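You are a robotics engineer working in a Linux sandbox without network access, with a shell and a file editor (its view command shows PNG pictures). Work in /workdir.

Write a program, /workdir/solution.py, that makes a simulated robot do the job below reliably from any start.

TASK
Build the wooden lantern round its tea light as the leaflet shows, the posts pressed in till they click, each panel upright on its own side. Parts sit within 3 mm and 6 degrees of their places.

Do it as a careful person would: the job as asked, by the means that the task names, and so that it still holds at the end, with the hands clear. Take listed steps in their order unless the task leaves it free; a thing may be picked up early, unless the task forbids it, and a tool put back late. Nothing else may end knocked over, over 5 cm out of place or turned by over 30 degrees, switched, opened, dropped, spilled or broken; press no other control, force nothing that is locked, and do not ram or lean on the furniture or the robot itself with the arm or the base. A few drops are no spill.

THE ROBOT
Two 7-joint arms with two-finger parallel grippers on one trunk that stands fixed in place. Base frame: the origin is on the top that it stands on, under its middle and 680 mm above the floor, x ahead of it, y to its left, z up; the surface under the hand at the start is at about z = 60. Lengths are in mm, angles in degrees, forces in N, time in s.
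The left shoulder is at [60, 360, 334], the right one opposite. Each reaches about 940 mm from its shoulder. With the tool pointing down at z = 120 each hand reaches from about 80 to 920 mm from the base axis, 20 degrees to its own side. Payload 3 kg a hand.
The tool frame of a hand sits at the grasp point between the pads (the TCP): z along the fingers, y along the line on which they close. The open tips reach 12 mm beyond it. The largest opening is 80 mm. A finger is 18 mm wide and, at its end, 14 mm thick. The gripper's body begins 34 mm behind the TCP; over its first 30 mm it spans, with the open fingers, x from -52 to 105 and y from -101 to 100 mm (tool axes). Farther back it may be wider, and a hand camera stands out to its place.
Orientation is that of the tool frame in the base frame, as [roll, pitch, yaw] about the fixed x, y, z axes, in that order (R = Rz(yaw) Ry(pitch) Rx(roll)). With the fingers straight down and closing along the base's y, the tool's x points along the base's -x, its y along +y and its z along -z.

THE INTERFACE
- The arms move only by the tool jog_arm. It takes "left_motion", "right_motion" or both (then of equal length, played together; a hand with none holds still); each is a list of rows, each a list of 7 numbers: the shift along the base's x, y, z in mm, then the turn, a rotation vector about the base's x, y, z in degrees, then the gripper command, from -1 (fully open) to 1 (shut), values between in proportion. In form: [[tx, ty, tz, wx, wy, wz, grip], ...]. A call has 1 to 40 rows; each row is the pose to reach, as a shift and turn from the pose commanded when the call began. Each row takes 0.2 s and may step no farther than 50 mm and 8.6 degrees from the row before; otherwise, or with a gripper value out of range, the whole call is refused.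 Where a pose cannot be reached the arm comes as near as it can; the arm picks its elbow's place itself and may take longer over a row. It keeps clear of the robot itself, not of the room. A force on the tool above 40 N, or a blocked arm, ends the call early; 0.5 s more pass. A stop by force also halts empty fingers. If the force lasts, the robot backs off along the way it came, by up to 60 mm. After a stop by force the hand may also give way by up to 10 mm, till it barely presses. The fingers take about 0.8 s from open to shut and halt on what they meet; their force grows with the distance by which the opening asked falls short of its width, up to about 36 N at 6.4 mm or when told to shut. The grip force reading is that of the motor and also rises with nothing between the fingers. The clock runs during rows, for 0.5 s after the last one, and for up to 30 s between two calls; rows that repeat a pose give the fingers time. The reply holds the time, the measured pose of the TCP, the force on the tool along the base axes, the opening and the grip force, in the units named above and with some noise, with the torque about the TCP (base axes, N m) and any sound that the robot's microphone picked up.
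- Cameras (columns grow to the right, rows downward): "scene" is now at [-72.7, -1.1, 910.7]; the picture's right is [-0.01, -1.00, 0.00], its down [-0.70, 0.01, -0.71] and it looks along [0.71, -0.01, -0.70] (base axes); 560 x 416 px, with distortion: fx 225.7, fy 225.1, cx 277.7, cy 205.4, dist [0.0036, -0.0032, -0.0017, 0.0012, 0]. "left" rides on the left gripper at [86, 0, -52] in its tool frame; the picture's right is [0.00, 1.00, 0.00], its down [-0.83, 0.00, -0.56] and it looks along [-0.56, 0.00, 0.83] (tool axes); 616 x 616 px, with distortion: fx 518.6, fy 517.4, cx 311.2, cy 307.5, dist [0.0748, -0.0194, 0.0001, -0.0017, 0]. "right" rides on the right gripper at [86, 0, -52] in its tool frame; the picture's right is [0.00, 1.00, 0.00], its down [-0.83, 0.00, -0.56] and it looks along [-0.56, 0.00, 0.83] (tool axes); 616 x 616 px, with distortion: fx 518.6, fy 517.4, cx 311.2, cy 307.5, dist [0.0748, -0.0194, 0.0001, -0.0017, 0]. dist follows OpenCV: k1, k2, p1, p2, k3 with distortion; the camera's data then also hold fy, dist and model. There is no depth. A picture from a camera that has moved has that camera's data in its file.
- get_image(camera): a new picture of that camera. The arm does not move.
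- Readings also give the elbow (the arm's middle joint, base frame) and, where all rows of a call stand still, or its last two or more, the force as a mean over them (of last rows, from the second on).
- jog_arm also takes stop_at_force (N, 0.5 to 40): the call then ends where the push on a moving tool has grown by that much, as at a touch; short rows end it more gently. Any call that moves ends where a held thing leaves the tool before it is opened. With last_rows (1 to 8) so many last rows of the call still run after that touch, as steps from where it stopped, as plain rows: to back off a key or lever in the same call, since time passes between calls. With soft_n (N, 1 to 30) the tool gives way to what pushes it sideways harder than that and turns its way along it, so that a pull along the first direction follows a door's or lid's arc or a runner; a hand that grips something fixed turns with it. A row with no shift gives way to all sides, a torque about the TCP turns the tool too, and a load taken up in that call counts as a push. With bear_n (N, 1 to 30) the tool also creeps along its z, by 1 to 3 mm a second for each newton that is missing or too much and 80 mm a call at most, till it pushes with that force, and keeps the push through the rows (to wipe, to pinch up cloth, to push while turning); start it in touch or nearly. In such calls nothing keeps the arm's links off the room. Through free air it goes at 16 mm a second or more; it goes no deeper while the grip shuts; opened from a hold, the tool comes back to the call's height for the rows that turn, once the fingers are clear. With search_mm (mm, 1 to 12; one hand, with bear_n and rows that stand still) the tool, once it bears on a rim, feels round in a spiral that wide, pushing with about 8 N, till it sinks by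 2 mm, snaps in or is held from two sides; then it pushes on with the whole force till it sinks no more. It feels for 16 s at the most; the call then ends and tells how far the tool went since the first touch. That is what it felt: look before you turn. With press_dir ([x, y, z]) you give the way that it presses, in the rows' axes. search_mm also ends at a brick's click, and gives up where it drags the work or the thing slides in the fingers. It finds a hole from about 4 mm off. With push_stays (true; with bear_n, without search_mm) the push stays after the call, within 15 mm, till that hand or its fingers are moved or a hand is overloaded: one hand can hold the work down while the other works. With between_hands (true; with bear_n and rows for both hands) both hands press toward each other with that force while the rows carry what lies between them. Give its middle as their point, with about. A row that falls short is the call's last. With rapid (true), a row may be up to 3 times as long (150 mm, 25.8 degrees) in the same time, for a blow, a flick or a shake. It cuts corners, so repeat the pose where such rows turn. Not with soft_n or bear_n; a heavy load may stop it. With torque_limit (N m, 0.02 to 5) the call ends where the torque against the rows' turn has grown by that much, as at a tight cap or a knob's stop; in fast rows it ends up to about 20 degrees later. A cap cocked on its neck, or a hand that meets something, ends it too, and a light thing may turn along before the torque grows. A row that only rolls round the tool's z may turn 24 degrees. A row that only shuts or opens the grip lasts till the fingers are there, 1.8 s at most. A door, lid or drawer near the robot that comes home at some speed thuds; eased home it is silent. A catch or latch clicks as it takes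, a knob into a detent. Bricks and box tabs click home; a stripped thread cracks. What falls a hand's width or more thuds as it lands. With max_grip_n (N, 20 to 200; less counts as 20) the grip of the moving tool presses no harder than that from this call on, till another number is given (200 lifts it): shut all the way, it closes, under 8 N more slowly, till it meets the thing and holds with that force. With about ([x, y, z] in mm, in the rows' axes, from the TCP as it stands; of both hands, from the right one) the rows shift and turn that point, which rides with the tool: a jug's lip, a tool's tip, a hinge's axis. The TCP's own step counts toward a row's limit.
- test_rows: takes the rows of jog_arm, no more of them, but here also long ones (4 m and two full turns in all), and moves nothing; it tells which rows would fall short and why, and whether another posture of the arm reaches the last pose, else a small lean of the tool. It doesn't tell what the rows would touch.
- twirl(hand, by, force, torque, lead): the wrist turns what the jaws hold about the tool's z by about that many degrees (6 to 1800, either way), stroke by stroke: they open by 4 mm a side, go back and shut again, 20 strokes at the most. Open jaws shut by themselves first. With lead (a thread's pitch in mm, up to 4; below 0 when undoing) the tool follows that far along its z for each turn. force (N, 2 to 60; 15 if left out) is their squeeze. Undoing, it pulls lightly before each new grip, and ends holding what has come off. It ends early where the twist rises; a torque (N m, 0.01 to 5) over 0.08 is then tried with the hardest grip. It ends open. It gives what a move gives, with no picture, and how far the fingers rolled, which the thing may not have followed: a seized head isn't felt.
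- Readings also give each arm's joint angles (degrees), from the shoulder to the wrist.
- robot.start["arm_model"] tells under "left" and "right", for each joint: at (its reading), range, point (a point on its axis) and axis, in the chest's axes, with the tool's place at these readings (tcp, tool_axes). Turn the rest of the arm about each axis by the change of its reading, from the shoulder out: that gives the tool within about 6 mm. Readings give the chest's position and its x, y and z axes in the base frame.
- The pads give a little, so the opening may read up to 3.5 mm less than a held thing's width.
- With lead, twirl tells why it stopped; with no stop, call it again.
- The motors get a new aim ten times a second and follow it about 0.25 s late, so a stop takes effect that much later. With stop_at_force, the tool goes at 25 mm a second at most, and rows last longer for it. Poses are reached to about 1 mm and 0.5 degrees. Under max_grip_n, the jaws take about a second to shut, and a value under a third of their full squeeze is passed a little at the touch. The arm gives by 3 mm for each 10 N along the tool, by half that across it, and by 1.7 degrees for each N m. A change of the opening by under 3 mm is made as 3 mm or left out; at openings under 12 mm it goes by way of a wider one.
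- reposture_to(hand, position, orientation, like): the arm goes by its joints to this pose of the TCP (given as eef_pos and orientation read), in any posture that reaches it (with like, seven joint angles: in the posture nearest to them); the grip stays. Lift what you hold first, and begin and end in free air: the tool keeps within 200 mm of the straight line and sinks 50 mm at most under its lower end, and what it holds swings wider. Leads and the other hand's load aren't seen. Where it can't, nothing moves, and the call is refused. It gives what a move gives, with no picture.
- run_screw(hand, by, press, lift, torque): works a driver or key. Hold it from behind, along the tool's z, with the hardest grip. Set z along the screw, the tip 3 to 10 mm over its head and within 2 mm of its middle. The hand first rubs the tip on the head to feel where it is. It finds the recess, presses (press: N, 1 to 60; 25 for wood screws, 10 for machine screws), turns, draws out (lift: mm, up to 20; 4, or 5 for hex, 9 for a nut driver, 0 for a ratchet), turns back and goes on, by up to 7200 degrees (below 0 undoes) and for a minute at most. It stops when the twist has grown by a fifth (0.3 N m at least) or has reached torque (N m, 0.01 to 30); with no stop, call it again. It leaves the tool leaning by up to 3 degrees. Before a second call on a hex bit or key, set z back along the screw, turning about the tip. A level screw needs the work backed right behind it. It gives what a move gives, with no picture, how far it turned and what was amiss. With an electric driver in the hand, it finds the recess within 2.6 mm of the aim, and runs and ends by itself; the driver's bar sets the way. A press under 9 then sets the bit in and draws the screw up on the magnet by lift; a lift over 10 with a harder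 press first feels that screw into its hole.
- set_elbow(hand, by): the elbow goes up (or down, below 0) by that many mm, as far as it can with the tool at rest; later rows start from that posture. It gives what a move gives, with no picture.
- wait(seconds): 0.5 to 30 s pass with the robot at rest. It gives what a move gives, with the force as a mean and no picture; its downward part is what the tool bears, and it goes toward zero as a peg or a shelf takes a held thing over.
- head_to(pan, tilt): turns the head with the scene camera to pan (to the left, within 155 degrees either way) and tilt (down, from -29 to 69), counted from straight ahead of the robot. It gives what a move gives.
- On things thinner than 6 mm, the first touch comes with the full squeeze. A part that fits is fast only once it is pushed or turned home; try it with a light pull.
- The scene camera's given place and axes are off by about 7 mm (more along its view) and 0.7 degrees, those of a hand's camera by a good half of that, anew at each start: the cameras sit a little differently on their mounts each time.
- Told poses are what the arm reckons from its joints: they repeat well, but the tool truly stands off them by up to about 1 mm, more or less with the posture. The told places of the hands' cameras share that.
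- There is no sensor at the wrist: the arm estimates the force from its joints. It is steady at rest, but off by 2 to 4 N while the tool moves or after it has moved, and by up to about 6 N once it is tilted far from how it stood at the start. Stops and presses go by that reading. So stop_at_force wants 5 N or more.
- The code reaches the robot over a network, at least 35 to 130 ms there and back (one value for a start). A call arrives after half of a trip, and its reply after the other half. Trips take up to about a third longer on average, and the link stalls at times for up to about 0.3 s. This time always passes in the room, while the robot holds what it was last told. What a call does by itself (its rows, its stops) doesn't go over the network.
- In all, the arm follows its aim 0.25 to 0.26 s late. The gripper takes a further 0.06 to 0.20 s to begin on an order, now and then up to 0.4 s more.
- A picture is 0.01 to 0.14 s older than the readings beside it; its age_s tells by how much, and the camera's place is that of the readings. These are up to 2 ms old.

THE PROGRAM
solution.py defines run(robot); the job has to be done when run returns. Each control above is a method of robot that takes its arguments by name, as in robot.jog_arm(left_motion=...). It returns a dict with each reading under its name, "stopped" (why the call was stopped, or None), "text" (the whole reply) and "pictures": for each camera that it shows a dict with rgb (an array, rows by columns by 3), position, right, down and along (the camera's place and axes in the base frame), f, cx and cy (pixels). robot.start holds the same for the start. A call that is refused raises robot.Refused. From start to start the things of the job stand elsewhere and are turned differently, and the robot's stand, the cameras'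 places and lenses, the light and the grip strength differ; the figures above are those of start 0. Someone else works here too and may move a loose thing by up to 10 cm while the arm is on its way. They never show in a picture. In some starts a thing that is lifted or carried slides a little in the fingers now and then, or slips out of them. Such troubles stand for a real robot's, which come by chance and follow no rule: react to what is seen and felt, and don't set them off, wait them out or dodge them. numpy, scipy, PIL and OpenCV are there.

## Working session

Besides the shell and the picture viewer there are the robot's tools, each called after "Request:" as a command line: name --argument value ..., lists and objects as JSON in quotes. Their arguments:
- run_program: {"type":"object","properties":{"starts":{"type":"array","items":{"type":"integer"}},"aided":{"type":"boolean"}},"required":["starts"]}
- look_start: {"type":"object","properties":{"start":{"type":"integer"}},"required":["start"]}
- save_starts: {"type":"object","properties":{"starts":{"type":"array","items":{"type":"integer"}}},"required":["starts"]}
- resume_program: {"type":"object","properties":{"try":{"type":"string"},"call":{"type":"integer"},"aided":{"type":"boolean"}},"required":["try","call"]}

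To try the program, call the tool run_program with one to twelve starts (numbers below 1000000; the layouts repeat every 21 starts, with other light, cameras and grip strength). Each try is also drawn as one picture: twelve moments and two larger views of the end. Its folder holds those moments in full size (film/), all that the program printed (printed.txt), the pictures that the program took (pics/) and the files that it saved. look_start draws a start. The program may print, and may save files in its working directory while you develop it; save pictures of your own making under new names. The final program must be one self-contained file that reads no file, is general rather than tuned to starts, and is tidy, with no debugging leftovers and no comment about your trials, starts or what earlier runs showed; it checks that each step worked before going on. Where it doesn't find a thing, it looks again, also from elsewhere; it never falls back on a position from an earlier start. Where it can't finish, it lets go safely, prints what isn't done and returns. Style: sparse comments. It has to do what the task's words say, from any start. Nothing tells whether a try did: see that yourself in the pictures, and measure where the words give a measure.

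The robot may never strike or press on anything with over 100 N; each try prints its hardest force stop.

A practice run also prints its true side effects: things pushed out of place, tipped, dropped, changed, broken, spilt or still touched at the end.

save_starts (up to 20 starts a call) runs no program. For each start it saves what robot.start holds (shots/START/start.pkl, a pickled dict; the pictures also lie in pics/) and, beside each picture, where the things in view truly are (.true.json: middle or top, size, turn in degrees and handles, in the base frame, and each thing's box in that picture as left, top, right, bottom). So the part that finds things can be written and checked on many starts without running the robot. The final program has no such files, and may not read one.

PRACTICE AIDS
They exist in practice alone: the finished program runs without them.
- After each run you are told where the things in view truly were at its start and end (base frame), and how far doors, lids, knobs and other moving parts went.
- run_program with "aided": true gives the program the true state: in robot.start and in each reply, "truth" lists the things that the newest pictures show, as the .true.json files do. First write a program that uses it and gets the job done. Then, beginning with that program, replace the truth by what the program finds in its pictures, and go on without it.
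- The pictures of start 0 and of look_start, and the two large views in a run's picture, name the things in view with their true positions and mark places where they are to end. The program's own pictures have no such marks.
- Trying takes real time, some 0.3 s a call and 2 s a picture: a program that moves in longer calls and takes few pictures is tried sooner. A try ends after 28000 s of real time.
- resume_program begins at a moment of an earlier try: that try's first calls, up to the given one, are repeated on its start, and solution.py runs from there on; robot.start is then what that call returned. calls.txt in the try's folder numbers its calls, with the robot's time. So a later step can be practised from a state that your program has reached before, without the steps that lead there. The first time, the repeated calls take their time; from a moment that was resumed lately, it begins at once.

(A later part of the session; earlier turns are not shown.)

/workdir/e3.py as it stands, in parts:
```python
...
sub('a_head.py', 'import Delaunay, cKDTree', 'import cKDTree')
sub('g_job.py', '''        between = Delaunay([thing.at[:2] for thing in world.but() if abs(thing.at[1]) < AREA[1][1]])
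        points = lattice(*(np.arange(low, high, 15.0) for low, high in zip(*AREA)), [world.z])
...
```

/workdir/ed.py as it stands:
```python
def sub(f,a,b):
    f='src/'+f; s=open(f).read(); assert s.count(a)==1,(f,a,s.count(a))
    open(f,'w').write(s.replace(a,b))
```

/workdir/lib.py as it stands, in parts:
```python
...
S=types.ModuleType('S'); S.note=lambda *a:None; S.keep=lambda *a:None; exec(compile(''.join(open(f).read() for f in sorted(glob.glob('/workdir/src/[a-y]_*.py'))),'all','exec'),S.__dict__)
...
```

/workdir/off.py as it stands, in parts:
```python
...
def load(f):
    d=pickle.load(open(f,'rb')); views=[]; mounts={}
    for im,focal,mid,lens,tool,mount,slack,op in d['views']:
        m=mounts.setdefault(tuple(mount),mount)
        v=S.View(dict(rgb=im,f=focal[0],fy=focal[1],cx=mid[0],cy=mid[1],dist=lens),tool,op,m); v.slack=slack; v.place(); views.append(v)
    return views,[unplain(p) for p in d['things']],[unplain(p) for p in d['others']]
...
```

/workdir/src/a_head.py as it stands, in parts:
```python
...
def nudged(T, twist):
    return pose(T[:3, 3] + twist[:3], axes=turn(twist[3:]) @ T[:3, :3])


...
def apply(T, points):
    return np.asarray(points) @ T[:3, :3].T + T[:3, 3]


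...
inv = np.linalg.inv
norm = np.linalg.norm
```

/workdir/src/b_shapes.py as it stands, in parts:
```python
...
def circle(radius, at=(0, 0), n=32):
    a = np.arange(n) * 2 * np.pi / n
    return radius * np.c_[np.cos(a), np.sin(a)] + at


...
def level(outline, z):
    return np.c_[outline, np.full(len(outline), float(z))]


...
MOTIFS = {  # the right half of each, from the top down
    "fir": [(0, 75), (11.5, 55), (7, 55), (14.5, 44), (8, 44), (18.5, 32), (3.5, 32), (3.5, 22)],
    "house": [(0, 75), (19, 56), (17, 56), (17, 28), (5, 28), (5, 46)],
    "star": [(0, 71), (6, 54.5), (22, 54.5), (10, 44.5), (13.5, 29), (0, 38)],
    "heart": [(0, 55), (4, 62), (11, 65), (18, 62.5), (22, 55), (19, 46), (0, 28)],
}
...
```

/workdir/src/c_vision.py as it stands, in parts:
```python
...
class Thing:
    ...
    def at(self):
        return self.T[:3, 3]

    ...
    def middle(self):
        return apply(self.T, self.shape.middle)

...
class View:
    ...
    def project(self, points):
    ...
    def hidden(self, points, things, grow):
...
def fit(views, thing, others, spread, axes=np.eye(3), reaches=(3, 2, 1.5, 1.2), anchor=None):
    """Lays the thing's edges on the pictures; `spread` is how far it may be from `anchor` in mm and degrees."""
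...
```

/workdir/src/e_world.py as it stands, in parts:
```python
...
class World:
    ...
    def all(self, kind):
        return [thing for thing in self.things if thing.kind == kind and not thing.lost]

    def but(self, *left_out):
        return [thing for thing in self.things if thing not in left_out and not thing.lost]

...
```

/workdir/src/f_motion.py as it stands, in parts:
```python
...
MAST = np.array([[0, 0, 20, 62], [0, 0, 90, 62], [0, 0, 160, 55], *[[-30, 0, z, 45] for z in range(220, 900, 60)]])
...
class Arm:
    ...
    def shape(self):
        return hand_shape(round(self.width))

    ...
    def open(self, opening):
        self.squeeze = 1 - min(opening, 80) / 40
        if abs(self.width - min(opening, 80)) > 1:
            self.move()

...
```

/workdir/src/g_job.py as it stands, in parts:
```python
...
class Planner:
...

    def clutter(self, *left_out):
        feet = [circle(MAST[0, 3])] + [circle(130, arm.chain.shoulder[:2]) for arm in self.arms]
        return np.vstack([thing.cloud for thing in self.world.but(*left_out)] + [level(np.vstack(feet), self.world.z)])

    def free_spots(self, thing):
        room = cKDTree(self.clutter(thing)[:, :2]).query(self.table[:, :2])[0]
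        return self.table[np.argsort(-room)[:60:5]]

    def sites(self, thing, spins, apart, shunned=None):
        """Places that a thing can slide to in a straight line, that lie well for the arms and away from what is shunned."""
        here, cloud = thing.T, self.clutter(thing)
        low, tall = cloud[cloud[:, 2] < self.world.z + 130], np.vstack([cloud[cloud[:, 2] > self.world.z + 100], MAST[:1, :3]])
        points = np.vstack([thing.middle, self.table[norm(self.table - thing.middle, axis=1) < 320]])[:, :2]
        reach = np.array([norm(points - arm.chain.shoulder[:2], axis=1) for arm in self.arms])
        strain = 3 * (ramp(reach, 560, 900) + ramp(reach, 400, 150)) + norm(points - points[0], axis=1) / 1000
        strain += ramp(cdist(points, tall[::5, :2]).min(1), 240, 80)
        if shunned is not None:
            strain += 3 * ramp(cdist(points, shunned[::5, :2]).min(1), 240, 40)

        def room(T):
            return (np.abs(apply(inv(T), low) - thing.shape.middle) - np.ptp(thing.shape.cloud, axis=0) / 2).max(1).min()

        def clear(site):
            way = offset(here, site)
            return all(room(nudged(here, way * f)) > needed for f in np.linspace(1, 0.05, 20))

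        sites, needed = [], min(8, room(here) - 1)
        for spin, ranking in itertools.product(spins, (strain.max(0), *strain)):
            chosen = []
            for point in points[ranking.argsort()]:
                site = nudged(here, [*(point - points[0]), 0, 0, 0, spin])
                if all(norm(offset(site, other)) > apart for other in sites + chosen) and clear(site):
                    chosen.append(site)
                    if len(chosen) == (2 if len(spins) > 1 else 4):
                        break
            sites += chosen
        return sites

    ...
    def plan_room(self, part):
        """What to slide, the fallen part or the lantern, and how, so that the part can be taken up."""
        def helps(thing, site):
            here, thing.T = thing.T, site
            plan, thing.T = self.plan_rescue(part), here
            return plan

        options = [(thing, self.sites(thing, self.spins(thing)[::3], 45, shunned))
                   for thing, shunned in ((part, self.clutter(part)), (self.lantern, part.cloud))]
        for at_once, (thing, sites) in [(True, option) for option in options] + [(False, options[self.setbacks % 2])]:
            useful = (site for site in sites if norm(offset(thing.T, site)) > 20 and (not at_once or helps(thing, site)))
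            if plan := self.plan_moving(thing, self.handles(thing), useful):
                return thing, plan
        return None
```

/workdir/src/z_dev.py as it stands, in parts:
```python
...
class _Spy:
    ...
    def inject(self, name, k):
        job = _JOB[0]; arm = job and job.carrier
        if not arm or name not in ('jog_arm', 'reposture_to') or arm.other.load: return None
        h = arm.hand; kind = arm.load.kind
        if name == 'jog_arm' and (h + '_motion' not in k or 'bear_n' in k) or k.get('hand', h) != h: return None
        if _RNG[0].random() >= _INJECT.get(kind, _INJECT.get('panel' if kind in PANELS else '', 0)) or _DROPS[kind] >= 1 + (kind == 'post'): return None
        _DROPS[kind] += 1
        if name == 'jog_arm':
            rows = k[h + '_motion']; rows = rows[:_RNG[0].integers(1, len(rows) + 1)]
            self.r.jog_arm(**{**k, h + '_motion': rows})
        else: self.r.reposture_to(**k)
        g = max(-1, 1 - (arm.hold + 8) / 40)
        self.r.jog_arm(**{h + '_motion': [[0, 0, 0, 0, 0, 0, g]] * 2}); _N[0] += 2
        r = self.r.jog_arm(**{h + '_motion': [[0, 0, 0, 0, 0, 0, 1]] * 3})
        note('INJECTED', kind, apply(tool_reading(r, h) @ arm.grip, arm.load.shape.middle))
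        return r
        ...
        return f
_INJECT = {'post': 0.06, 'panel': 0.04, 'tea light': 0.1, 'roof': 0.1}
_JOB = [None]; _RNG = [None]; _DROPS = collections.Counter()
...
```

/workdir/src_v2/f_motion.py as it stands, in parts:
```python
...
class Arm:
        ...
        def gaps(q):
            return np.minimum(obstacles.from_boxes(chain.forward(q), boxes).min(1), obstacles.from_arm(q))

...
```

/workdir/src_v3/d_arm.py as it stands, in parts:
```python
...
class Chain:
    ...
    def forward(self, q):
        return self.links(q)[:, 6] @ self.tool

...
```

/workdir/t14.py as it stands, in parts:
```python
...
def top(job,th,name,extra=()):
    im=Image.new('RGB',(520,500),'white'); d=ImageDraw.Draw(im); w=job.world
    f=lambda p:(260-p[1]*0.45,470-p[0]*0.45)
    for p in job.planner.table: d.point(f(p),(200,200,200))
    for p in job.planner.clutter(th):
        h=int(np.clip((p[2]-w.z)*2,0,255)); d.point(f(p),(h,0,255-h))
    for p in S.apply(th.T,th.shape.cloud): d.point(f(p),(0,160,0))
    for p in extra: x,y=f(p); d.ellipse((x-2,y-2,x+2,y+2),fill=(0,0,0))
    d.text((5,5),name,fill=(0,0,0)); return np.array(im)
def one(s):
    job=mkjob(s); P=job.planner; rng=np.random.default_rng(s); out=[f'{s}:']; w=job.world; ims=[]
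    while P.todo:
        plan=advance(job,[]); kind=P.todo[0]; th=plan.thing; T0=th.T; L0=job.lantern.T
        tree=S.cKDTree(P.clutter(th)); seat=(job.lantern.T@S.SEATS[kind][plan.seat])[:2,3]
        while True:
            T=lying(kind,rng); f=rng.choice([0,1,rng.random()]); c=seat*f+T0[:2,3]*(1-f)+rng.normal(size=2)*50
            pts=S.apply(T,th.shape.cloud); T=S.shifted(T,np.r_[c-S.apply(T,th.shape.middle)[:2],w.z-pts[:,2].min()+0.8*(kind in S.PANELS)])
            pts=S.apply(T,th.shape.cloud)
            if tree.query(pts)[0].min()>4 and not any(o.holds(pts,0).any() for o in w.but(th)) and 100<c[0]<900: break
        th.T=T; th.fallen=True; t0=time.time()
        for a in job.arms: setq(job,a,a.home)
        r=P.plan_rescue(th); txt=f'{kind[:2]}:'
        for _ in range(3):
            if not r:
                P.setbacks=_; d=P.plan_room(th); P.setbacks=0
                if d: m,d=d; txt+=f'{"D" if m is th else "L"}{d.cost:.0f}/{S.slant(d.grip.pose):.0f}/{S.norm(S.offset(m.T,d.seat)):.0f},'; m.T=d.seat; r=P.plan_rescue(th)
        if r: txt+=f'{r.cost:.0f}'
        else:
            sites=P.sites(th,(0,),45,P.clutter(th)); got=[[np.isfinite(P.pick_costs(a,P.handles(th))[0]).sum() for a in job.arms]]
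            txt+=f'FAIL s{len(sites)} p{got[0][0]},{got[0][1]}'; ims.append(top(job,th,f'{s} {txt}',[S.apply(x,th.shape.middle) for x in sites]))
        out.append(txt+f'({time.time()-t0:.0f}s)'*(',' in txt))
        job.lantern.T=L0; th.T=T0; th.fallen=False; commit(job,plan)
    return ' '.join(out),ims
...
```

```bash
cd /workdir && cat > e4.py <<'EOF'
from ed import sub
sub('g_job.py', '''        points = np.vstack([thing.middle, self.table[norm(self.table - thing.middle, axis=1) < 320]])[:, :2]
''', '''        points = np.vstack([thing.middle[:2], circle(30, thing.middle[:2], 8),
                            self.table[norm(self.table - thing.middle, axis=1) < 320, :2]])
''')
sub('g_job.py', '''        for at_once, (thing, sites) in [(True, option) for option in options] + [(False, options[self.setbacks % 2])]:
''', '''        rounds = [(True, option) for option in options]
        if all(thing.fallen for thing in self.world.all(part.kind)):
            rounds.append((False, options[self.setbacks % 2]))
        for at_once, (thing, sites) in rounds:
''')
sub('z_dev.py', '''        if _RNG[0].random() >= ''', '''        if _TRAVEL and (name == 'jog_arm' or job.planner.setbacks): return None
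        if _RNG[0].random() >= ''')
sub('z_dev.py', '''        else: self.r.reposture_to(**k)
''', '''        else:
            q = arm.q + _RNG[0].uniform(0.1, 1) * (np.array(k['like']) - arm.q); T = arm.chain.forward(q[None])[0]
            self.r.reposture_to(hand=h, position=T[:3, 3].tolist(), orientation=Rotation.from_matrix(T[:3, :3]).as_euler('xyz', degrees=True).tolist(), like=q.tolist())
''')
sub('z_dev.py', '''_INJECT = {'post': 0.06, 'panel': 0.04, 'tea light': 0.1, 'roof': 0.1}''', '''_INJECT = {'post': 0.1, 'panel': 0.3, 'tea light': 0.6, 'roof': 0.6}; _TRAVEL = True''')
EOF
python e4.py; ./build.sh; cat st.py lg.sh; (export OMP_NUM_THREADS=1; timeout 500 python off.py 0 2 15 17)
```

```text
2156 solution.py
import sys,glob,re,os
for d in sorted(glob.glob(f'/workdir/runs/{sys.argv[1]}_start*'),key=lambda d:int(d.split('start')[-1])):
    if not os.path.exists(d+'/log.txt'): print(d,'no log'); continue
    L=open(d+'/log.txt').read().split('\n'); out=[]; call=0; z=''
    for l in L:
        m=re.match(r'  #(\d+)',l)
        if m:
            call=m.group(1); m=re.search(r' (jog|rep) . .*-> \[(.*?)\]',l)
            if m: z=m.group(1)[0]+'z'+m.group(2).split()[2].split('.')[0]
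        if l.startswith('=== plan'): w=l[9:].replace('tea light','tea').split(); out.append(f'{w[0][:2]}{w[2][0].upper()}{float(w[1]):.0f}'+'r'*('RESCUE' in l))
        elif l.startswith('=== '): out.append(l.split()[1].upper())
        elif l.startswith('searched'): out.append('s')
        elif l.startswith('INJ'): out.append('INJ')
        elif l.startswith('top press'): out.append('TOP')
        elif l.startswith('!!!'):
            t=l[12:].replace('the ','')
            t=f'SLIP {z}' if 'slipped' in t else t[:48]
            if not (out and out[-1].endswith(t+']')): out.append(f'[#{call} {t}]')
        elif 'REFUSED' in l: out.append(f'REF#{call}')
        elif 'Error' in l: out.append(l[:100])
        elif l.startswith('cpu'): out.append(l.split('.')[0])
    p=open(d+'/printed.txt').read().strip().split('\n')
    print(d.split('/')[-1][4:],' '.join(out),'|',p[-1][:28])
#!/bin/bash
# lg.sh RUN FROM TO [width]: log between call numbers, without moves
awk -v a=$2 -v b=$3 '/^  #[0-9]/{n=substr($1,2)+0} n>=a&&n<=b' runs/$1/log.txt | grep -v "kept\|KEYS" | grep -v "${5:-^  #}" | cut -c1-${4:-130}
0: te:l6.0/28r11 SLIDEl5(733,72) po:r5.6/30r12 po:r3.1/20r11 po:r2.6/10r12 po:r1.8/10r11 fi:l1.6/0r11 ho:l0.3/0r11 st:r1.8/0r11 he:r1.3/0r11 ro:l1.8/12r12 cpu 14
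2: te:l1.3/0r11 SLIDEl2(633,25) po:r0.4/0r11 po:r0.2/0r11 po:r0.6/0r11 po:r0.6/0r11 fi:l0.2/0r11 ho:l0.1/0r11 st:r0.1/0r11 he:r0.2/0r11 ro:l1.6/0r11 cpu 16
15: te:r6.9/28r11 SLIDEr6(744,-42) po:r3.1/20r11 po:r1.3/0r11 po:r1.8/10r12 po:r2.0/10r11 fi:r2.7/9r12 ho:l1.9/9r11 st:r0.3/0r11 he:r0.6/0r11 ro:l2.0/12r12 cpu 13
17: SLIDEl2(731,-1) te:r1.5/0r11 po:r3.0/20r12 po:r1.8/10r12 po:r0.4/0r11 po:r0.6/0r12 fi:l1.5/0r11 ho:l0.3/0r11 st:r1.9/9r11 he:r0.2/0r11 ro:l1.7/12r12 cpu 19
```

Request:
run_program --starts '[3,5,8,2]' --aided true

```text
start 3: the program ran to its end; ended at 1171 s after 739 calls; force stops 0; side effects: none; picture: runs/017_start3/film.png
truly, at the start (base frame, mm): lantern base middle [197.0, -19.0, 6.0], turned -132.0 degrees; battery tea light middle [402.0, -55.0, 18.0], turned -21.0 degrees; fir panel middle [423.0, -222.0, 49.0], turned -122.0 degrees; house panel middle [367.0, -310.0, 49.0], turned -122.0 degrees; star panel middle [367.0, 234.0, 49.0], turned -83.0 degrees; heart panel middle [379.0, 131.0, 49.0], turned -83.0 degrees; lantern roof middle [218.0, -228.0, 17.0], turned -103.0 degrees; corner post middle [166.0, 205.0, 58.0], turned -101.0 degrees; corner post middle [225.0, 194.0, 58.0], turned -101.0 degrees; corner post middle [155.0, 146.0, 58.0], turned -101.0 degrees; corner post middle [214.0, 135.0, 58.0], turned -101.0 degrees; panel holder middle [373.0, 183.0, 11.0], turned -83.0 degrees; letter t type middle [355.0, 360.0, 12.0], turned -97.0 degrees; leaflet middle [609.0, -70.0, 133.0], turned -90.0 degrees; brass heart middle [367.0, 420.0, 12.0], turned -86.0 degrees; letter e type middle [255.0, 350.0, 12.0], turned -81.0 degrees
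truly, at the end (base frame, mm): lantern base middle [199.0, -22.0, 6.0], turned -133.0 degrees; house panel middle [229.0, -50.0, 57.0], turned 47.0 degrees; star panel middle [169.0, 7.0, 57.0], turned -133.0 degrees; lantern roof middle [199.0, -21.0, 119.0], turned 137.0 degrees; corner post middle [258.0, -20.0, 57.0], turned -43.0 degrees; corner post middle [197.0, 38.0, 57.0], turned -133.0 degrees; corner post middle [201.0, -81.0, 57.0], turned -43.0 degrees; corner post middle [140.0, -23.0, 57.0], turned 47.0 degrees; leaflet middle [544.0, 600.0, 133.0], turned -90.0 degrees
Trying again: the tea light slipped out of the fingers.
Trying again: the house slipped out of the fingers.
Trying again: the heart slipped out of the fingers.
Trying again: the roof slipped out of the fingers.
The lantern is built.

start 5: the program ran to its end; ended at 1371 s after 793 calls; force stops 0; side effects: none; picture: runs/017_start5/film.png
truly, at the start (base frame, mm): lantern base middle [308.0, -84.0, 6.0], turned 84.0 degrees; battery tea light middle [437.0, -86.0, 18.0], turned 117.0 degrees; fir panel middle [438.0, -237.0, 49.0], turned -102.0 degrees; house panel middle [416.0, -339.0, 49.0], turned -102.0 degrees; star panel middle [450.0, 139.0, 49.0], turned -91.0 degrees; heart panel middle [449.0, 35.0, 49.0], turned -91.0 degrees; lantern roof middle [162.0, -208.0, 17.0], turned 91.0 degrees; corner post middle [261.0, 93.0, 58.0], turned -70.0 degrees; corner post middle [318.0, 113.0, 58.0], turned -70.0 degrees; corner post middle [282.0, 36.0, 58.0], turned -70.0 degrees; corner post middle [339.0, 57.0, 58.0], turned -70.0 degrees; panel holder middle [450.0, 87.0, 11.0], turned -91.0 degrees; panel holder middle [427.0, -288.0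, 11.0], turned -102.0 degrees; leaflet middle [604.0, -79.0, 133.0], turned -88.0 degrees; letter t type middle [355.0, 360.0, 12.0], turned -97.0 degrees; post holder middle [300.0, 75.0, 11.0], turned -70.0 degrees
truly, at the end (base frame, mm): lantern base middle [397.0, 97.0, 6.0], turned 83.0 degrees; heart panel middle [355.0, 103.0, 57.0], turned 83.0 degrees; lantern roof middle [398.0, 98.0, 119.0], turned -97.0 degrees; corner post middle [444.0, 134.0, 57.0], turned -99.0 degrees; corner post middle [434.0, 50.0, 57.0], turned -97.0 degrees; corner post middle [350.0, 61.0, 57.0], turned -97.0 degrees; corner post middle [361.0, 144.0, 57.0], turned -97.0 degrees; leaflet middle [544.0, 600.0, 133.0], turned -90.0 degrees
Trying again: the tea light slipped out of the fingers.
Trying again: the heart slipped out of the fingers.
Trying again: the roof slipped out of the fingers.
Trying again: the roof is not where it was.
The lantern is built.

start 8: the program ran to its end; ended at 1001 s after 672 calls; force stops 0; side effects: none; picture: runs/017_start8/film.png
truly, at the start (base frame, mm): lantern base middle [206.0, -33.0, 6.0], turned -35.0 degrees; battery tea light middle [251.0, -377.0, 18.0], turned 43.0 degrees; fir panel middle [429.0, -195.0, 49.0], turned -90.0 degrees; house panel middle [429.0, -299.0, 49.0], turned -90.0 degrees; star panel middle [415.0, 243.0, 49.0], turned -92.0 degrees; heart panel middle [412.0, 139.0, 49.0], turned -92.0 degrees; lantern roof middle [212.0, -220.0, 17.0], turned 132.0 degrees; corner post middle [250.0, 155.0, 58.0], turned -79.0 degrees; corner post middle [309.0, 166.0, 58.0], turned -79.0 degrees; corner post middle [262.0, 96.0, 58.0], turned -79.0 degrees; corner post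 middle [321.0, 108.0, 58.0], turned -79.0 degrees; panel holder middle [429.0, -247.0, 11.0], turned -90.0 degrees; leaflet middle [591.0, -29.0, 133.0], turned -94.0 degrees; panel holder middle [413.0, 191.0, 11.0], turned -92.0 degrees; letter t type middle [355.0, 360.0, 12.0], turned -97.0 degrees; post holder middle [285.0, 131.0, 11.0], turned -79.0 degrees
truly, at the end (base frame, mm): lantern base middle [207.0, -32.0, 6.0], turned -34.0 degrees; house panel middle [242.0, -55.0, 57.0], turned -124.0 degrees; star panel middle [172.0, -8.0, 57.0], turned -124.0 degrees; lantern roof middle [207.0, -32.0, 119.0], turned 56.0 degrees; corner post middle [265.0, -20.0, 57.0], turned 56.0 degrees; corner post middle [195.0, 27.0, 57.0], turned -124.0 degrees; corner post middle [148.0, -43.0, 57.0], turned -34.0 degrees; corner post middle [218.0, -90.0, 57.0], turned -124.0 degrees; leaflet middle [544.0, 600.0, 133.0], turned -90.0 degrees
Trying again: the tea light is not where it was.
Trying again: the post slipped out of the fingers.
Trying again: the post is not where it was.
Trying again: the house slipped out of the fingers.
Trying again: the roof slipped out of the fingers.
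The lantern is built.

start 2: the program ran to its end; ended at 831 s after 580 calls; force stops 0; side effects: none; picture: runs/017_start2/film.png
truly, at the start (base frame, mm): lantern base middle [776.0, 89.0, 66.0], turned -64.0 degrees; battery tea light middle [641.0, 2.0, 78.0], turned -134.0 degrees; fir panel middle [624.0, 174.0, 109.0], turned 98.0 degrees; house panel middle [610.0, 278.0, 109.0], turned 98.0 degrees; star panel middle [601.0, -218.0, 109.0], turned 87.0 degrees; heart panel middle [607.0, -114.0, 109.0], turned 87.0 degrees; lantern roof middle [832.0, 257.0, 77.0], turned -157.0 degrees; corner post middle [802.0, -242.0, 118.0], turned 103.0 degrees; corner post middle [744.0, -255.0, 118.0], turned 103.0 degrees; corner post middle [789.0, -183.0, 118.0], turned 103.0 degrees; corner post middle [730.0, -197.0, 118.0], turned 103.0 degrees; panel holder middle [604.0, -166.0, 71.0], turned 87.0 degrees; panel holder middle [617.0, 226.0, 71.0], turned 98.0 degrees; letter t type middle [695.0, -410.0, 72.0], turned 83.0 degrees; leaflet middle [436.0, 10.0, 193.0], turned 90.0 degrees; post holder middle [766.0, -219.0, 71.0], turned 103.0 degrees
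truly, at the end (base frame, mm): lantern base middle [635.0, 23.0, 66.0], turned -65.0 degrees; house panel middle [617.0, 61.0, 117.0], turned 26.0 degrees; heart panel middle [597.0, 5.0, 117.0], turned 115.0 degrees; lantern roof middle [635.0, 24.0, 179.0], turned -154.0 degrees; corner post middle [615.0, -33.0, 117.0], turned 115.0 degrees; corner post middle [654.0, 79.0, 117.0], turned 115.0 degrees; corner post middle [579.0, 43.0, 117.0], turned 116.0 degrees; corner post middle [691.0, 4.0, 117.0], turned 115.0 degrees; leaflet middle [506.0, -650.0, 193.0], turned 90.0 degrees
Trying again: the post slipped out of the fingers.
Trying again: the roof slipped out of the fingers.
The lantern is built.
```

```bash
cd /workdir && python st.py 017; grep -n "=== slide\|TROUBLE\|INJ" runs/017_start5/log.txt | cut -c1-160
```

```text
start2 teL1 SLIDE poR0 INJ [#131 SLIP rz287] poL3r s poR0 poR1 poR1 s fiL0 hoL0 stR0 heR0 roL2 [#512 SLIP jz134] roL1r cpu 126 | The lantern is built.
start3 teL2 INJ [#61 SLIP rz151] poR4 poR3 s poR1 s poR3 s fiL3 hoL1 INJ [#313 SLIP rz229] SLIDE hoL21r HAND stR3 heR1 INJ [#514 SLIP rz223] SLIDE heL20r HAND roL2 INJ [#669 SLIP rz210] roL2r cpu 193 | The lantern is built.
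start5 teL1 INJ [#61 SLIP rz149] teL1r poL1 poL1 poL2 s poR1 fiL0 hoL2 stL1 s heL0 INJ [#447 SLIP rz234] heL30r HAND HAND roL3 INJ [#573 SLIP rz191] SLIDE roL3r [#731 roof is not where it was] roL1r cpu 365 | The lantern is built.
start8 teL5 [#46 tea light is not where it was] teL2 poL3 s poL2 poR1 poR1 INJ [#250 SLIP rz230] poL14r [#280 post is not where it was] poL14r fiL2 s hoL1 INJ [#407 SLIP rz240] hoL26r HAND stR2 heR1 roL2 INJ [#603 SLIP rz212] roL2r cpu 154 | The lantern is built.
130:INJECTED tea light [329.58 -87.29 148.49]
133:!!! TROUBLE the tea light slipped out of the fingers
815:INJECTED heart [345.92 -42.65 196.89]
823:!!! TROUBLE the heart slipped out of the fingers
988:INJECTED roof [ 270.33 -126.89  184.  ]
991:!!! TROUBLE the roof slipped out of the fingers
1089:=== slide lantern left 0.93 [ 87.82 177.07   0.     0.     0.     0.  ] [-0.16  0.   -0.99] [268.11 -74.94  12.19]
1151:!!! TROUBLE the roof is not where it was
```

View /workdir/runs/017_start5/film.png

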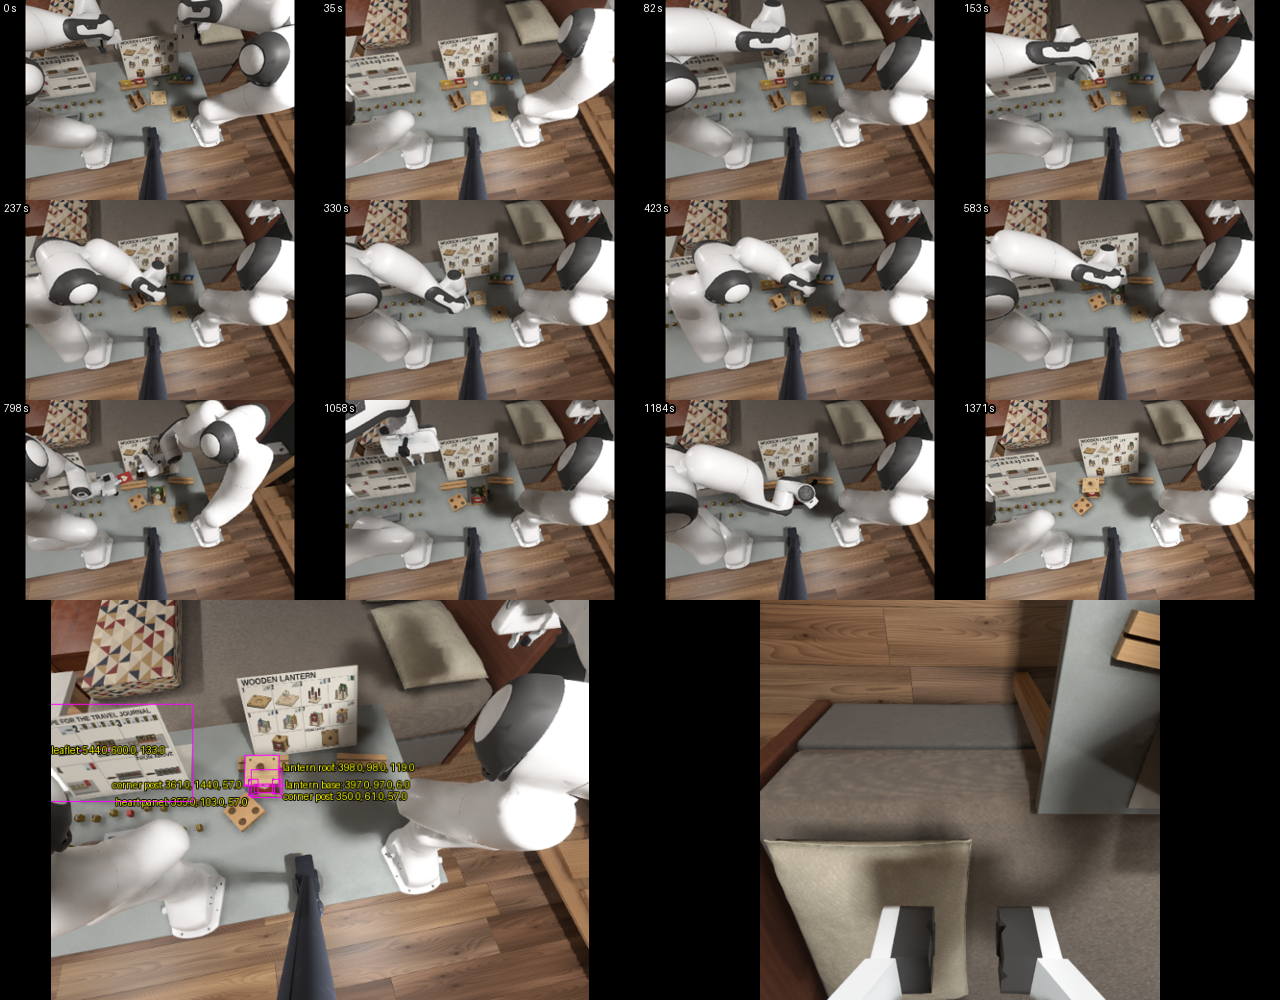

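```bash
cd /workdir && cat > e5.py <<'EOF'
from ed import sub
sub('g_job.py', '''    def clutter(self, *left_out):
        feet = [circle(MAST[0, 3])] + [circle(130, arm.chain.shoulder[:2]) for arm in self.arms]
        return np.vstack([thing.cloud for thing in self.world.but(*left_out)] + [level(np.vstack(feet), self.world.z)])
''', '''    def clutter(self, left_out):
        """The points of each other thing on the table."""
        feet = [circle(MAST[0, 3])] + [circle(130, arm.chain.shoulder[:2]) for arm in self.arms]
        return [thing.cloud for thing in self.world.but(left_out)] + [level(foot, self.world.z) for foot in feet]
''')
sub('g_job.py', 'cKDTree(self.clutter(thing)[:, :2])', 'cKDTree(np.vstack(self.clutter(thing))[:, :2])')
sub('g_job.py', '''        here, cloud = thing.T, self.clutter(thing)
        low, tall = cloud[cloud[:, 2] < self.world.z + 130], np.vstack([cloud[cloud[:, 2] > self.world.z + 100], MAST[:1, :3]])
''', '''        here, others = thing.T, self.clutter(thing)
        cloud, firsts = np.vstack(others), np.cumsum([0, *map(len, others[:-1])])
        tall = np.vstack([MAST[:1, :3], cloud[cloud[:, 2] > self.world.z + 100]])
''')
sub('g_job.py', '''            return (np.abs(apply(inv(T), low) - thing.shape.middle) - np.ptp(thing.shape.cloud, axis=0) / 2).max(1).min()
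''', '''            gaps = np.abs(apply(inv(T), cloud) - thing.shape.middle) - np.ptp(thing.shape.cloud, axis=0) / 2
            return np.minimum.reduceat(gaps.max(1), firsts)
''')
sub('g_job.py', 'all(room(nudged(here, way * f)) > needed for f', 'all((room(nudged(here, way * f)) > needed).all() for f')
sub('g_job.py', '[], min(8, room(here) - 1)', '[], np.minimum(8, room(here) - 1)')
sub('g_job.py', '(part, self.clutter(part))', '(part, np.vstack(self.clutter(part)))')
s=open('t14.py').read().replace('P.clutter(th)','np.vstack(P.clutter(th))').replace('job.planner.clutter(th)','np.vstack(job.planner.clutter(th))'); open('t14.py','w').write(s)
EOF
python e5.py; ./lg.sh 017_start5 573 735 150 '^  #\|review\|TRUE [^l]\|TRUE le' | head -60; echo ======; ./lg.sh 017_start8 250 282 150 '^  #\|review\|TRUE [^c]' | head -30
```

```text
      TRUE lantern roof 325 -159 60 -11 78
!!! TROUBLE the roof slipped out of the fingers
   find roof 0.39 [ 294.79 -104.44   39.88] [-0.59  0.    0.81] -106.61
   find roof 0.28 [ 322.76 -110.82   36.47] [ 0.12 -0.07  0.99] 9.49
   find roof 0.36 [ 296.28 -104.21   38.52] [-0.63 -0.01  0.78] -105.98
   ends (0.35) 1.00 [ 296.25 -104.19   38.67]
   find roof 0.35 [307.59 -98.48  20.78] [-0.   -0.05  1.  ] 83.61
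   ends (0.38) 1.00 [307.2  -99.24  23.34]
   find roof 0.41 [ 307.84 -102.39   12.48] [0.03 0.02 1.  ] -96.11
   find roof 0.37 [ 433.24 -344.34   66.34] [ 0.85 -0.19  0.49] 77.56
   find roof 0.27 [ 320.91 -120.3    35.76] [ 0.08 -0.05  1.  ] 4.81
   find roof 0.39 [308.38 -99.18  18.33] [ 0.04 -0.14  0.99] -97.01
   find roof 0.36 [298.7  -75.6   32.47] [-0.47  0.11  0.87] -94.64
   ends (0.41) 1.00 [ 308.05 -101.27   21.58]
   ends (0.25) 0.48 [ 432.39 -342.61   68.1 ]
   ends (0.25) 1.00 [ 321.13 -120.24   35.19]
   find roof 0.48 [1039.42  586.02   39.46] [-0.    0.05  1.  ] 1.92
   find roof 0.45 [302.14 -68.95  39.27] [-0.3   0.09  0.95] -91.88
   find roof 0.43 [994.9  554.94  60.84] [0.83 0.04 0.56] 91.89
   ends (0.34) 0.12 [1042.02  587.71   34.35]
   find roof 0.39 [302.95 -72.73  39.7 ] [-0.3   0.28  0.91] -96.77
   ends (0.43) 1.00 [303.08 -72.27  40.57]
=== slide lantern left 0.93 [ 87.82 177.07   0.     0.     0.     0.  ] [-0.16  0.   -0.99] [268.11 -74.94  12.19]
track lantern 0.64 696 [ 0.09  0.06 -0.64 -0.05  0.12  0.  ] [309.9  -79.67  -0.53] -6.60
track lantern 0.61 527 [ 0.05  0.07  0.18  0.03 -0.01  0.01] [309.94 -79.6   -0.35] -6.59
track lantern 0.53 392 [-0.17 -0.04  0.11 -0.    0.05  0.03] [309.77 -79.64  -0.24] -6.57
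      TRUE lantern base 397 97 6 83 0
      TRUE lantern roof 343 -146 17 -19 0
   find panel holder 0.58 [487.28 101.78   8.63] [-0.    0.01  1.  ] -96.72
   find lantern 0.66 [397.18  97.59  54.57] [0. 0. 1.] -6.56
=== plan roof 2.85 left None [  58.77    6.04    0.59  141.44    7.81   30.27 -162.49] [ 0.  0. 24.] [-0.2  -0.35 -0.91] 24 RESCUE
track roof 0.02 176 [-0.03  0.96 -1.87  2.43 -0.56 -0.38] [308.11 -76.44  23.3 ] -97.39
!!! TROUBLE the roof is not where it was
======
      TRUE corner post 282 -58 17 -120 101
!!! TROUBLE the post slipped out of the fingers
   find post 0.53 [266.2  -49.24  20.58] [-0.85  0.48  0.2 ] 60.28
   find post 0.77 [281.47 -58.01  17.26] [ 0.85 -0.48 -0.19] -31.94
   ends (0.79, 0.72) 1.00 [281.46 -57.98  17.25]
=== plan post 14.15 left None [50.78 42.6   1.15 89.69 13.33 86.78 17.06] [ 6.93 -0.   78.  ] [-0.87  0.   -0.5 ] 18 RESCUE
track post 0.83 91 [ 0.04  0.05  0.06 -0.17  0.11  0.01] [236.63 -32.6   27.34] -30.92
track post 0.27 94 [ 0.07 -0.01  0.01 -0.16  0.1   0.02] [236.7  -32.61  27.34] -29.91
!!! TROUBLE the post is not where it was
```

```bash
cd /workdir && for d in runs/016_* runs/017_*; do grep -B1 "ends" $d/log.txt | grep -v "^--" | paste - - | awk '{$1=$1};1' | sed 's/\[[^]]*\]//g' | cut -c1-70 | sed "s/^/${d:5} /"; done | grep -v "016_start15"; grep -n "kept\|TROUBLE\|track post" runs/017_start8/log.txt | grep -B4 -A10 "post is not" | cut -c1-110; cat kv.py
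```

```text
016_start23 #148 t286.9 rep r  ->  F  w 14.80 0.00 0.50 ends (0.75, 0.74) 
016_start4 #147 t288.7 rep l  ->  F  w 51.00 0.00 0.70 ends (0.82, 0.74) 
016_start4 #196 t380.0 rep l  ->  F  w 15.10 0.20 2.30 ends (0.76, 0.82) 
016_start4 TRUE panel holder 372 -246 11 -106 0 ends (0.76, 0.77) 
016_start4 #493 t799.1 rep l  ->  F  w 15.10 0.00 0.40 ends (0.74, 0.69) 
016_start4 #554 t885.6 rep l  ->  F  w 15.10 0.10 5.00 ends (0.77, 0.75) 
016_start4 #648 t1009.3 rep r  ->  F  w 15.10 0.10 4.00 ends (0.73, 0.65) 
016_start7 #157 t261.4 rep r  ->  F  w 60.10 0.00 0.40 ends (0.78, 0.77) 
016_start7 #246 t410.6 rep l  ->  F  w 21.40 0.10 2.70 ends (0.67, 0.67) 
017_start2 find post 0.77   106.85 ends (0.77, 0.75) 1.00 
017_start2 find roof 0.80   -157.25 ends (0.80) 1.00 
017_start3 find tea light 0.68   -41.85 ends (0.84) 0.80 
017_start3 find house 0.56   -69.38 ends (0.56, 0.55) 1.00 
017_start3 find house 0.58   102.03 ends (0.58, 0.56) 1.00 
017_start3 find heart 0.68   72.29 ends (0.68, 0.60) 1.00 
017_start3 find heart 0.73   67.18 ends (0.73, 0.65) 1.00 
017_start3 find roof 0.75   76.50 ends (0.75) 1.00 
017_start5 find tea light 0.71   0.01 ends (0.71) 1.00 
017_start5 find heart 0.72   -113.41 ends (0.74, 0.66) 1.00 
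017_start5 find roof 0.36   -105.98 ends (0.35) 1.00 
017_start5 find roof 0.35   83.61 ends (0.38) 1.00 
017_start5 find roof 0.36   -94.64 ends (0.41) 1.00 
017_start5 #638 t1012.5 rep r  ->  F  w 19.00 0.00 0.60 ends (0.25) 0.48 
017_start5 #649 t1041.7 rep l  ->  F  w 15.00 0.10 6.60 ends (0.25) 1.00 
017_start5 #684 t1129.7 rep l  ->  F  w 15.00 0.10 1.40 ends (0.34) 0.12 
017_start5 find roof 0.39   -96.77 ends (0.43) 1.00 
017_start5 find roof 0.84   161.26 ends (0.84) 1.00 
017_start8 find post 0.77   -31.94 ends (0.79, 0.72) 1.00 
017_start8 find post 0.85   -33.86 ends (0.85, 0.78) 1.00 
017_start8 find house 0.65   -90.27 ends (0.65, 0.66) 1.00 
017_start8 find roof 0.83   132.31 ends (0.83) 1.00 
480:   kept k038_pick
481:track post 0.83 91 [ 0.04  0.05  0.06 -0.17  0.11  0.01] [236.63 -32.6   27.34] -30.92
483:   kept k039_pick
484:track post 0.27 94 [ 0.07 -0.01  0.01 -0.16  0.1   0.02] [236.7  -32.61  27.34] -29.91
485:!!! TROUBLE the post is not where it was
500:   kept k040_round
508:   kept k041_close
512:   kept k042_pick
513:track post 0.82 111 [-0.02 -0.05  0.03  0.14 -0.08 -0.02] [236.76 -32.44  27.1 ] -34.69
515:   kept k043_pick
516:track post 0.87 94 [ 0.02  0.02 -0.   -0.07  0.03 -0.  ] [236.78 -32.43  27.09] -34.32
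518:   kept k044_pick
519:track post 0.82 93 [-0.06 -0.01  0.02  0.18 -0.12 -0.02] [236.72 -32.44  27.12] -35.45
533:   kept k045_place
540:   kept k046_place
from off import *
# kv.py out scale run:k[:i,j] ...
ims=[]
for a in sys.argv[3:]:
    r,k,*idx=a.split(':'); f=glob.glob(f'runs/{r}/k{int(k):03d}_*.pkl')[0]
    views,things,others=load(f)
    for i in (eval(idx[0]+',') if idx else range(min(3,len(views)))): ims.append(draw(views[i],things if not os.environ.get('RAW') else [],things+others,float(sys.argv[2])))
n=3 if len(ims)>4 or len(ims)==3 else 2
while len(ims)%n: ims.append(ims[0]*0)
cv2.imwrite(f'v/{sys.argv[1]}.png',np.vstack([np.hstack(ims[k:k+n]) for k in range(0,len(ims),n)])[...,::-1])
```

```bash
cd /workdir && python kv.py a 0.8 017_start8:38 017_start8:39 017_start8:43; ls runs/017_start5/*round* runs/017_start5/*close*; grep -n "kept.*round\|kept.*close\|INJECTED" runs/017_start5/log.txt | tail -16 | tr '\n' ' '
```

```text
runs/017_start5/k005_round.pkl
runs/017_start5/k006_close.pkl
runs/017_start5/k066_round.pkl
runs/017_start5/k067_close.pkl
runs/017_start5/k084_round.pkl
runs/017_start5/k085_close.pkl
runs/017_start5/k086_close.pkl
runs/017_start5/k087_round.pkl
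runs/017_start5/k088_close.pkl
runs/017_start5/k089_close.pkl
runs/017_start5/k090_close.pkl
runs/017_start5/k091_round.pkl
runs/017_start5/k092_close.pkl
runs/017_start5/k093_close.pkl
runs/017_start5/k097_round.pkl
runs/017_start5/k099_round.pkl
runs/017_start5/k100_close.pkl
835:   kept k066_round 843:   kept k067_close 988:INJECTED roof [ 270.33 -126.89  184.  ] 1001:   kept k084_round 1009:   kept k085_close 1015:   kept k086_close 1027:   kept k087_round 1039:   kept k088_close 1047:   kept k089_close 1054:   kept k090_close 1071:   kept k091_round 1080:   kept k092_close 1088:   kept k093_close 1144:   kept k097_round 1162:   kept k099_round 1169:   kept k100_close 
```

View /workdir/v/a.png

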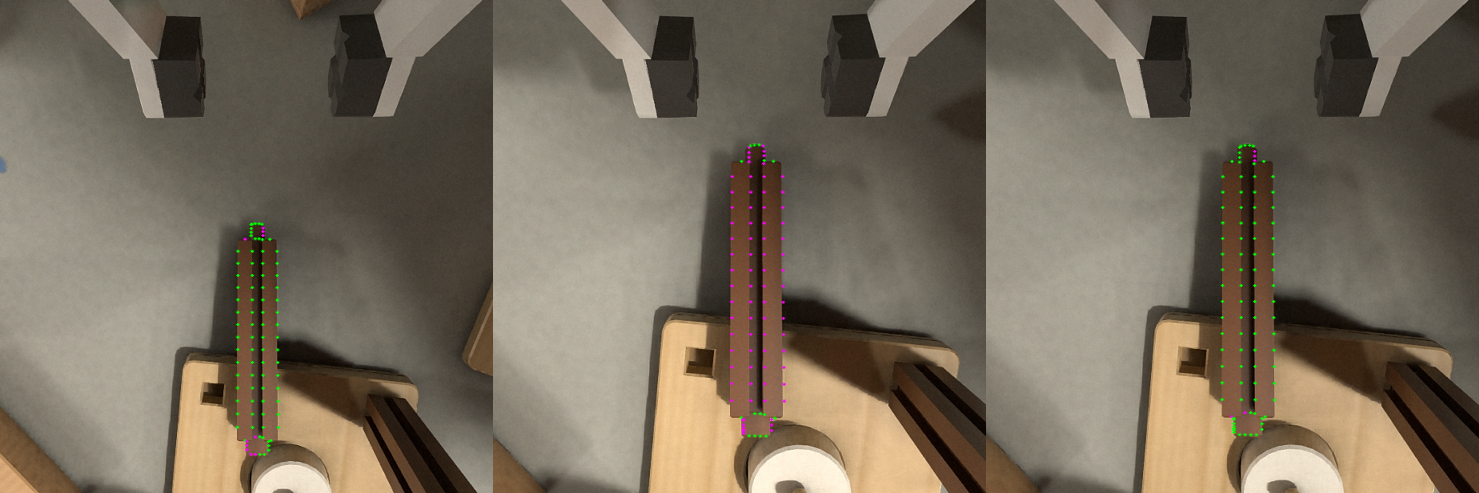

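```bash
cd /workdir && for s in 3 5 8; do grep "TRUE \(house\|heart\)" runs/017_start$s/log.txt | awk '{a[$2]=$0} END{for(k in a) print a[k]}'; done
cat > t15.py <<'EOF'
from off import *
acc={n:[] for n in S.PANELS}
for f in sorted(glob.glob('runs/01[57]_start*/k*_pick.pkl')):
    views,things,others=load(f); t=things[0]
    if t.kind not in acc or abs(t.T[2,2])<0.99: continue
    v=views[0]; S.fit(views,t,others,[1,1,.3,.1,.1,1])
    eye=S.apply(S.inv(t.T),v.T[:3,3])-t.shape.middle
    acc[t.kind].append((abs(eye[1])/S.norm(eye)**2,f,v,t.T,np.sign(eye[1])))
for f in sorted(glob.glob('runs/01[57]_start*/k001_survey.pkl'))[:6]:
    views,things,others=load(f)
    for t in things:
        for v in views:
            if t.kind in acc and v.project(t.cloud)[1].all() and not v.hidden(t.cloud[t.cloud[:,2]>t.at[2]+25],[o for o in things if o is not t]+[v.fingers],0).any():
                eye=S.apply(S.inv(t.T),v.T[:3,3])-t.shape.middle
                acc[t.kind].append((abs(eye[1])/S.norm(eye)**2,f,v,t.T,np.sign(eye[1])))
ims=[]
for n,L in acc.items():
    L.sort(key=lambda e:-e[0]); tot=[]
    for sc,f,v,T,side in L[:12]:
        z,x=np.meshgrid(np.arange(92,-3,-.2),np.arange(-38,38,.2),indexing='ij')
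        px,ins=v.project(S.apply(T,np.dstack([x,np.full_like(x,2.3*side),z])).astype('f4'))
        tot.append(cv2.remap(v.image,px,None,cv2.INTER_CUBIC))
    im=np.median(tot,0); im=np.clip(im*255/np.percentile(im,99),0,255).astype('u1').copy()
    for gx in range(-30,31,10):
        for gz in range(0,91,10): cv2.circle(im,(int((gx+38)*5),int((92-gz)*5)),1,(0,0,0),-1)
    h=np.array(S.MOTIFS[n]); cv2.polylines(im,[np.c_[(h[:,0]+38)*5,(92-h[:,1])*5].astype('i4')],False,(255,0,255),1)
    ims.append(im); print(n,len(L),L[0][0])
cv2.imwrite('v/a.png',np.hstack(ims)[...,::-1])
EOF
python t15.py
```

```text
      TRUE house panel 229 -50 57 47 0
      TRUE heart panel 228 9 57 137 0
      TRUE house panel 403 139 57 173 0
      TRUE heart panel 355 103 57 83 0
      TRUE house panel 242 -55 57 -124 0
      TRUE heart panel 230 3 57 -34 0
fir 55 0.0010931092478723076
house 47 0.0006338093926058844
star 53 0.0010156740276477752
heart 67 0.0011788518124024976
```

View /workdir/v/a.png

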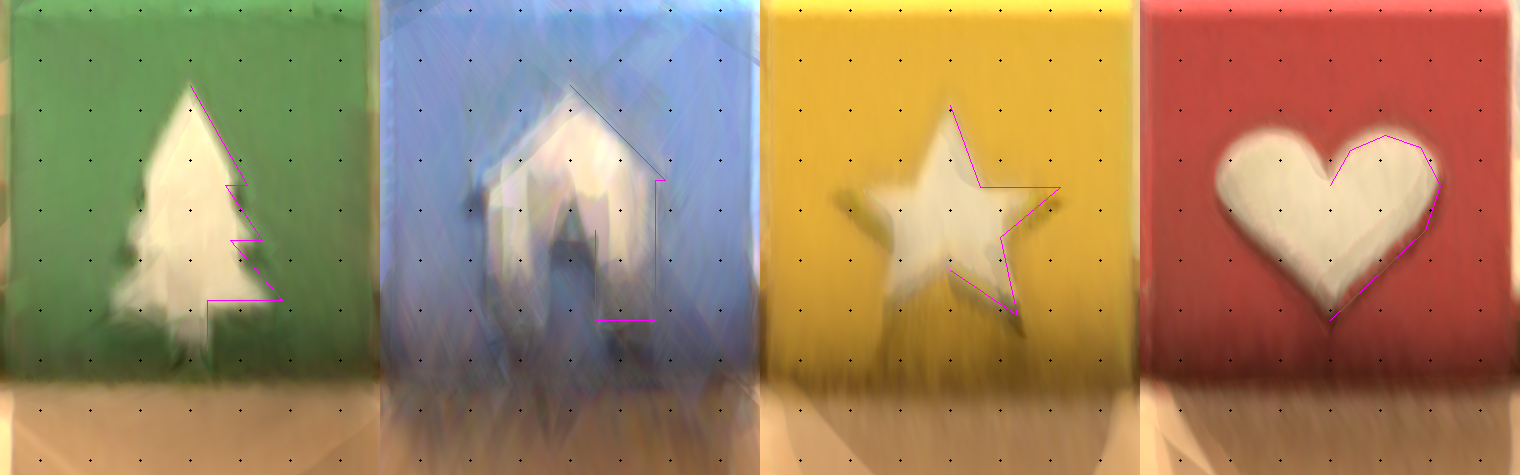

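```bash
cd /workdir && cat > t15.py <<'EOF'
from off import *
acc={n:[] for n in S.PANELS}
for f in sorted(glob.glob('runs/01[6-9]_start*/k*_close.pkl')):
    views,things,others=load(f); t=things[0]
    if t.kind not in acc: continue
    for v in views[:3]:
        eye=S.apply(S.inv(t.T),v.T[:3,3])-t.shape.middle
        acc[t.kind].append((abs(eye[1])/S.norm(eye),f,v,t.T,np.sign(eye[1])))
ims=[]
for n,L in acc.items():
    L.sort(key=lambda e:-e[0]); tot=[]
    if not L or n not in sys.argv: continue
    for sc,f,v,T,side in L[:2]:
        z,x=np.meshgrid(np.arange(92,-3,-.2),np.arange(-38,38,.2),indexing='ij')
        px,ins=v.project(S.apply(T,np.dstack([x,np.full_like(x,2.6*side),z])).astype('f4'))
        im=cv2.remap(v.image,px,None,cv2.INTER_CUBIC)
        im=np.clip(im*255/np.percentile(im,99),0,255).astype('u1').copy()
        for gx in range(-30,31,10):
            for gz in range(0,91,10): cv2.circle(im,(int((gx+38)*5),int((92-gz)*5)),1,(0,0,0),-1)
        h=np.array(S.MOTIFS[n]); cv2.polylines(im,[np.c_[(h[:,0]+38)*5,(92-h[:,1])*5].astype('i4')],False,(255,0,255),1)
        ims.append(im); print(n,len(L),sc,f)
cv2.imwrite('v/a.png',np.hstack(ims)[...,::-1])
EOF
python t15.py house heart
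```

```text
house 12 0.9946401530185078 runs/017_start3/k051_close.pkl
house 12 0.9936080892920753 runs/017_start3/k046_close.pkl
heart 12 0.9998006908431283 runs/017_start3/k078_close.pkl
heart 12 0.9884829159068345 runs/017_start3/k073_close.pkl
```

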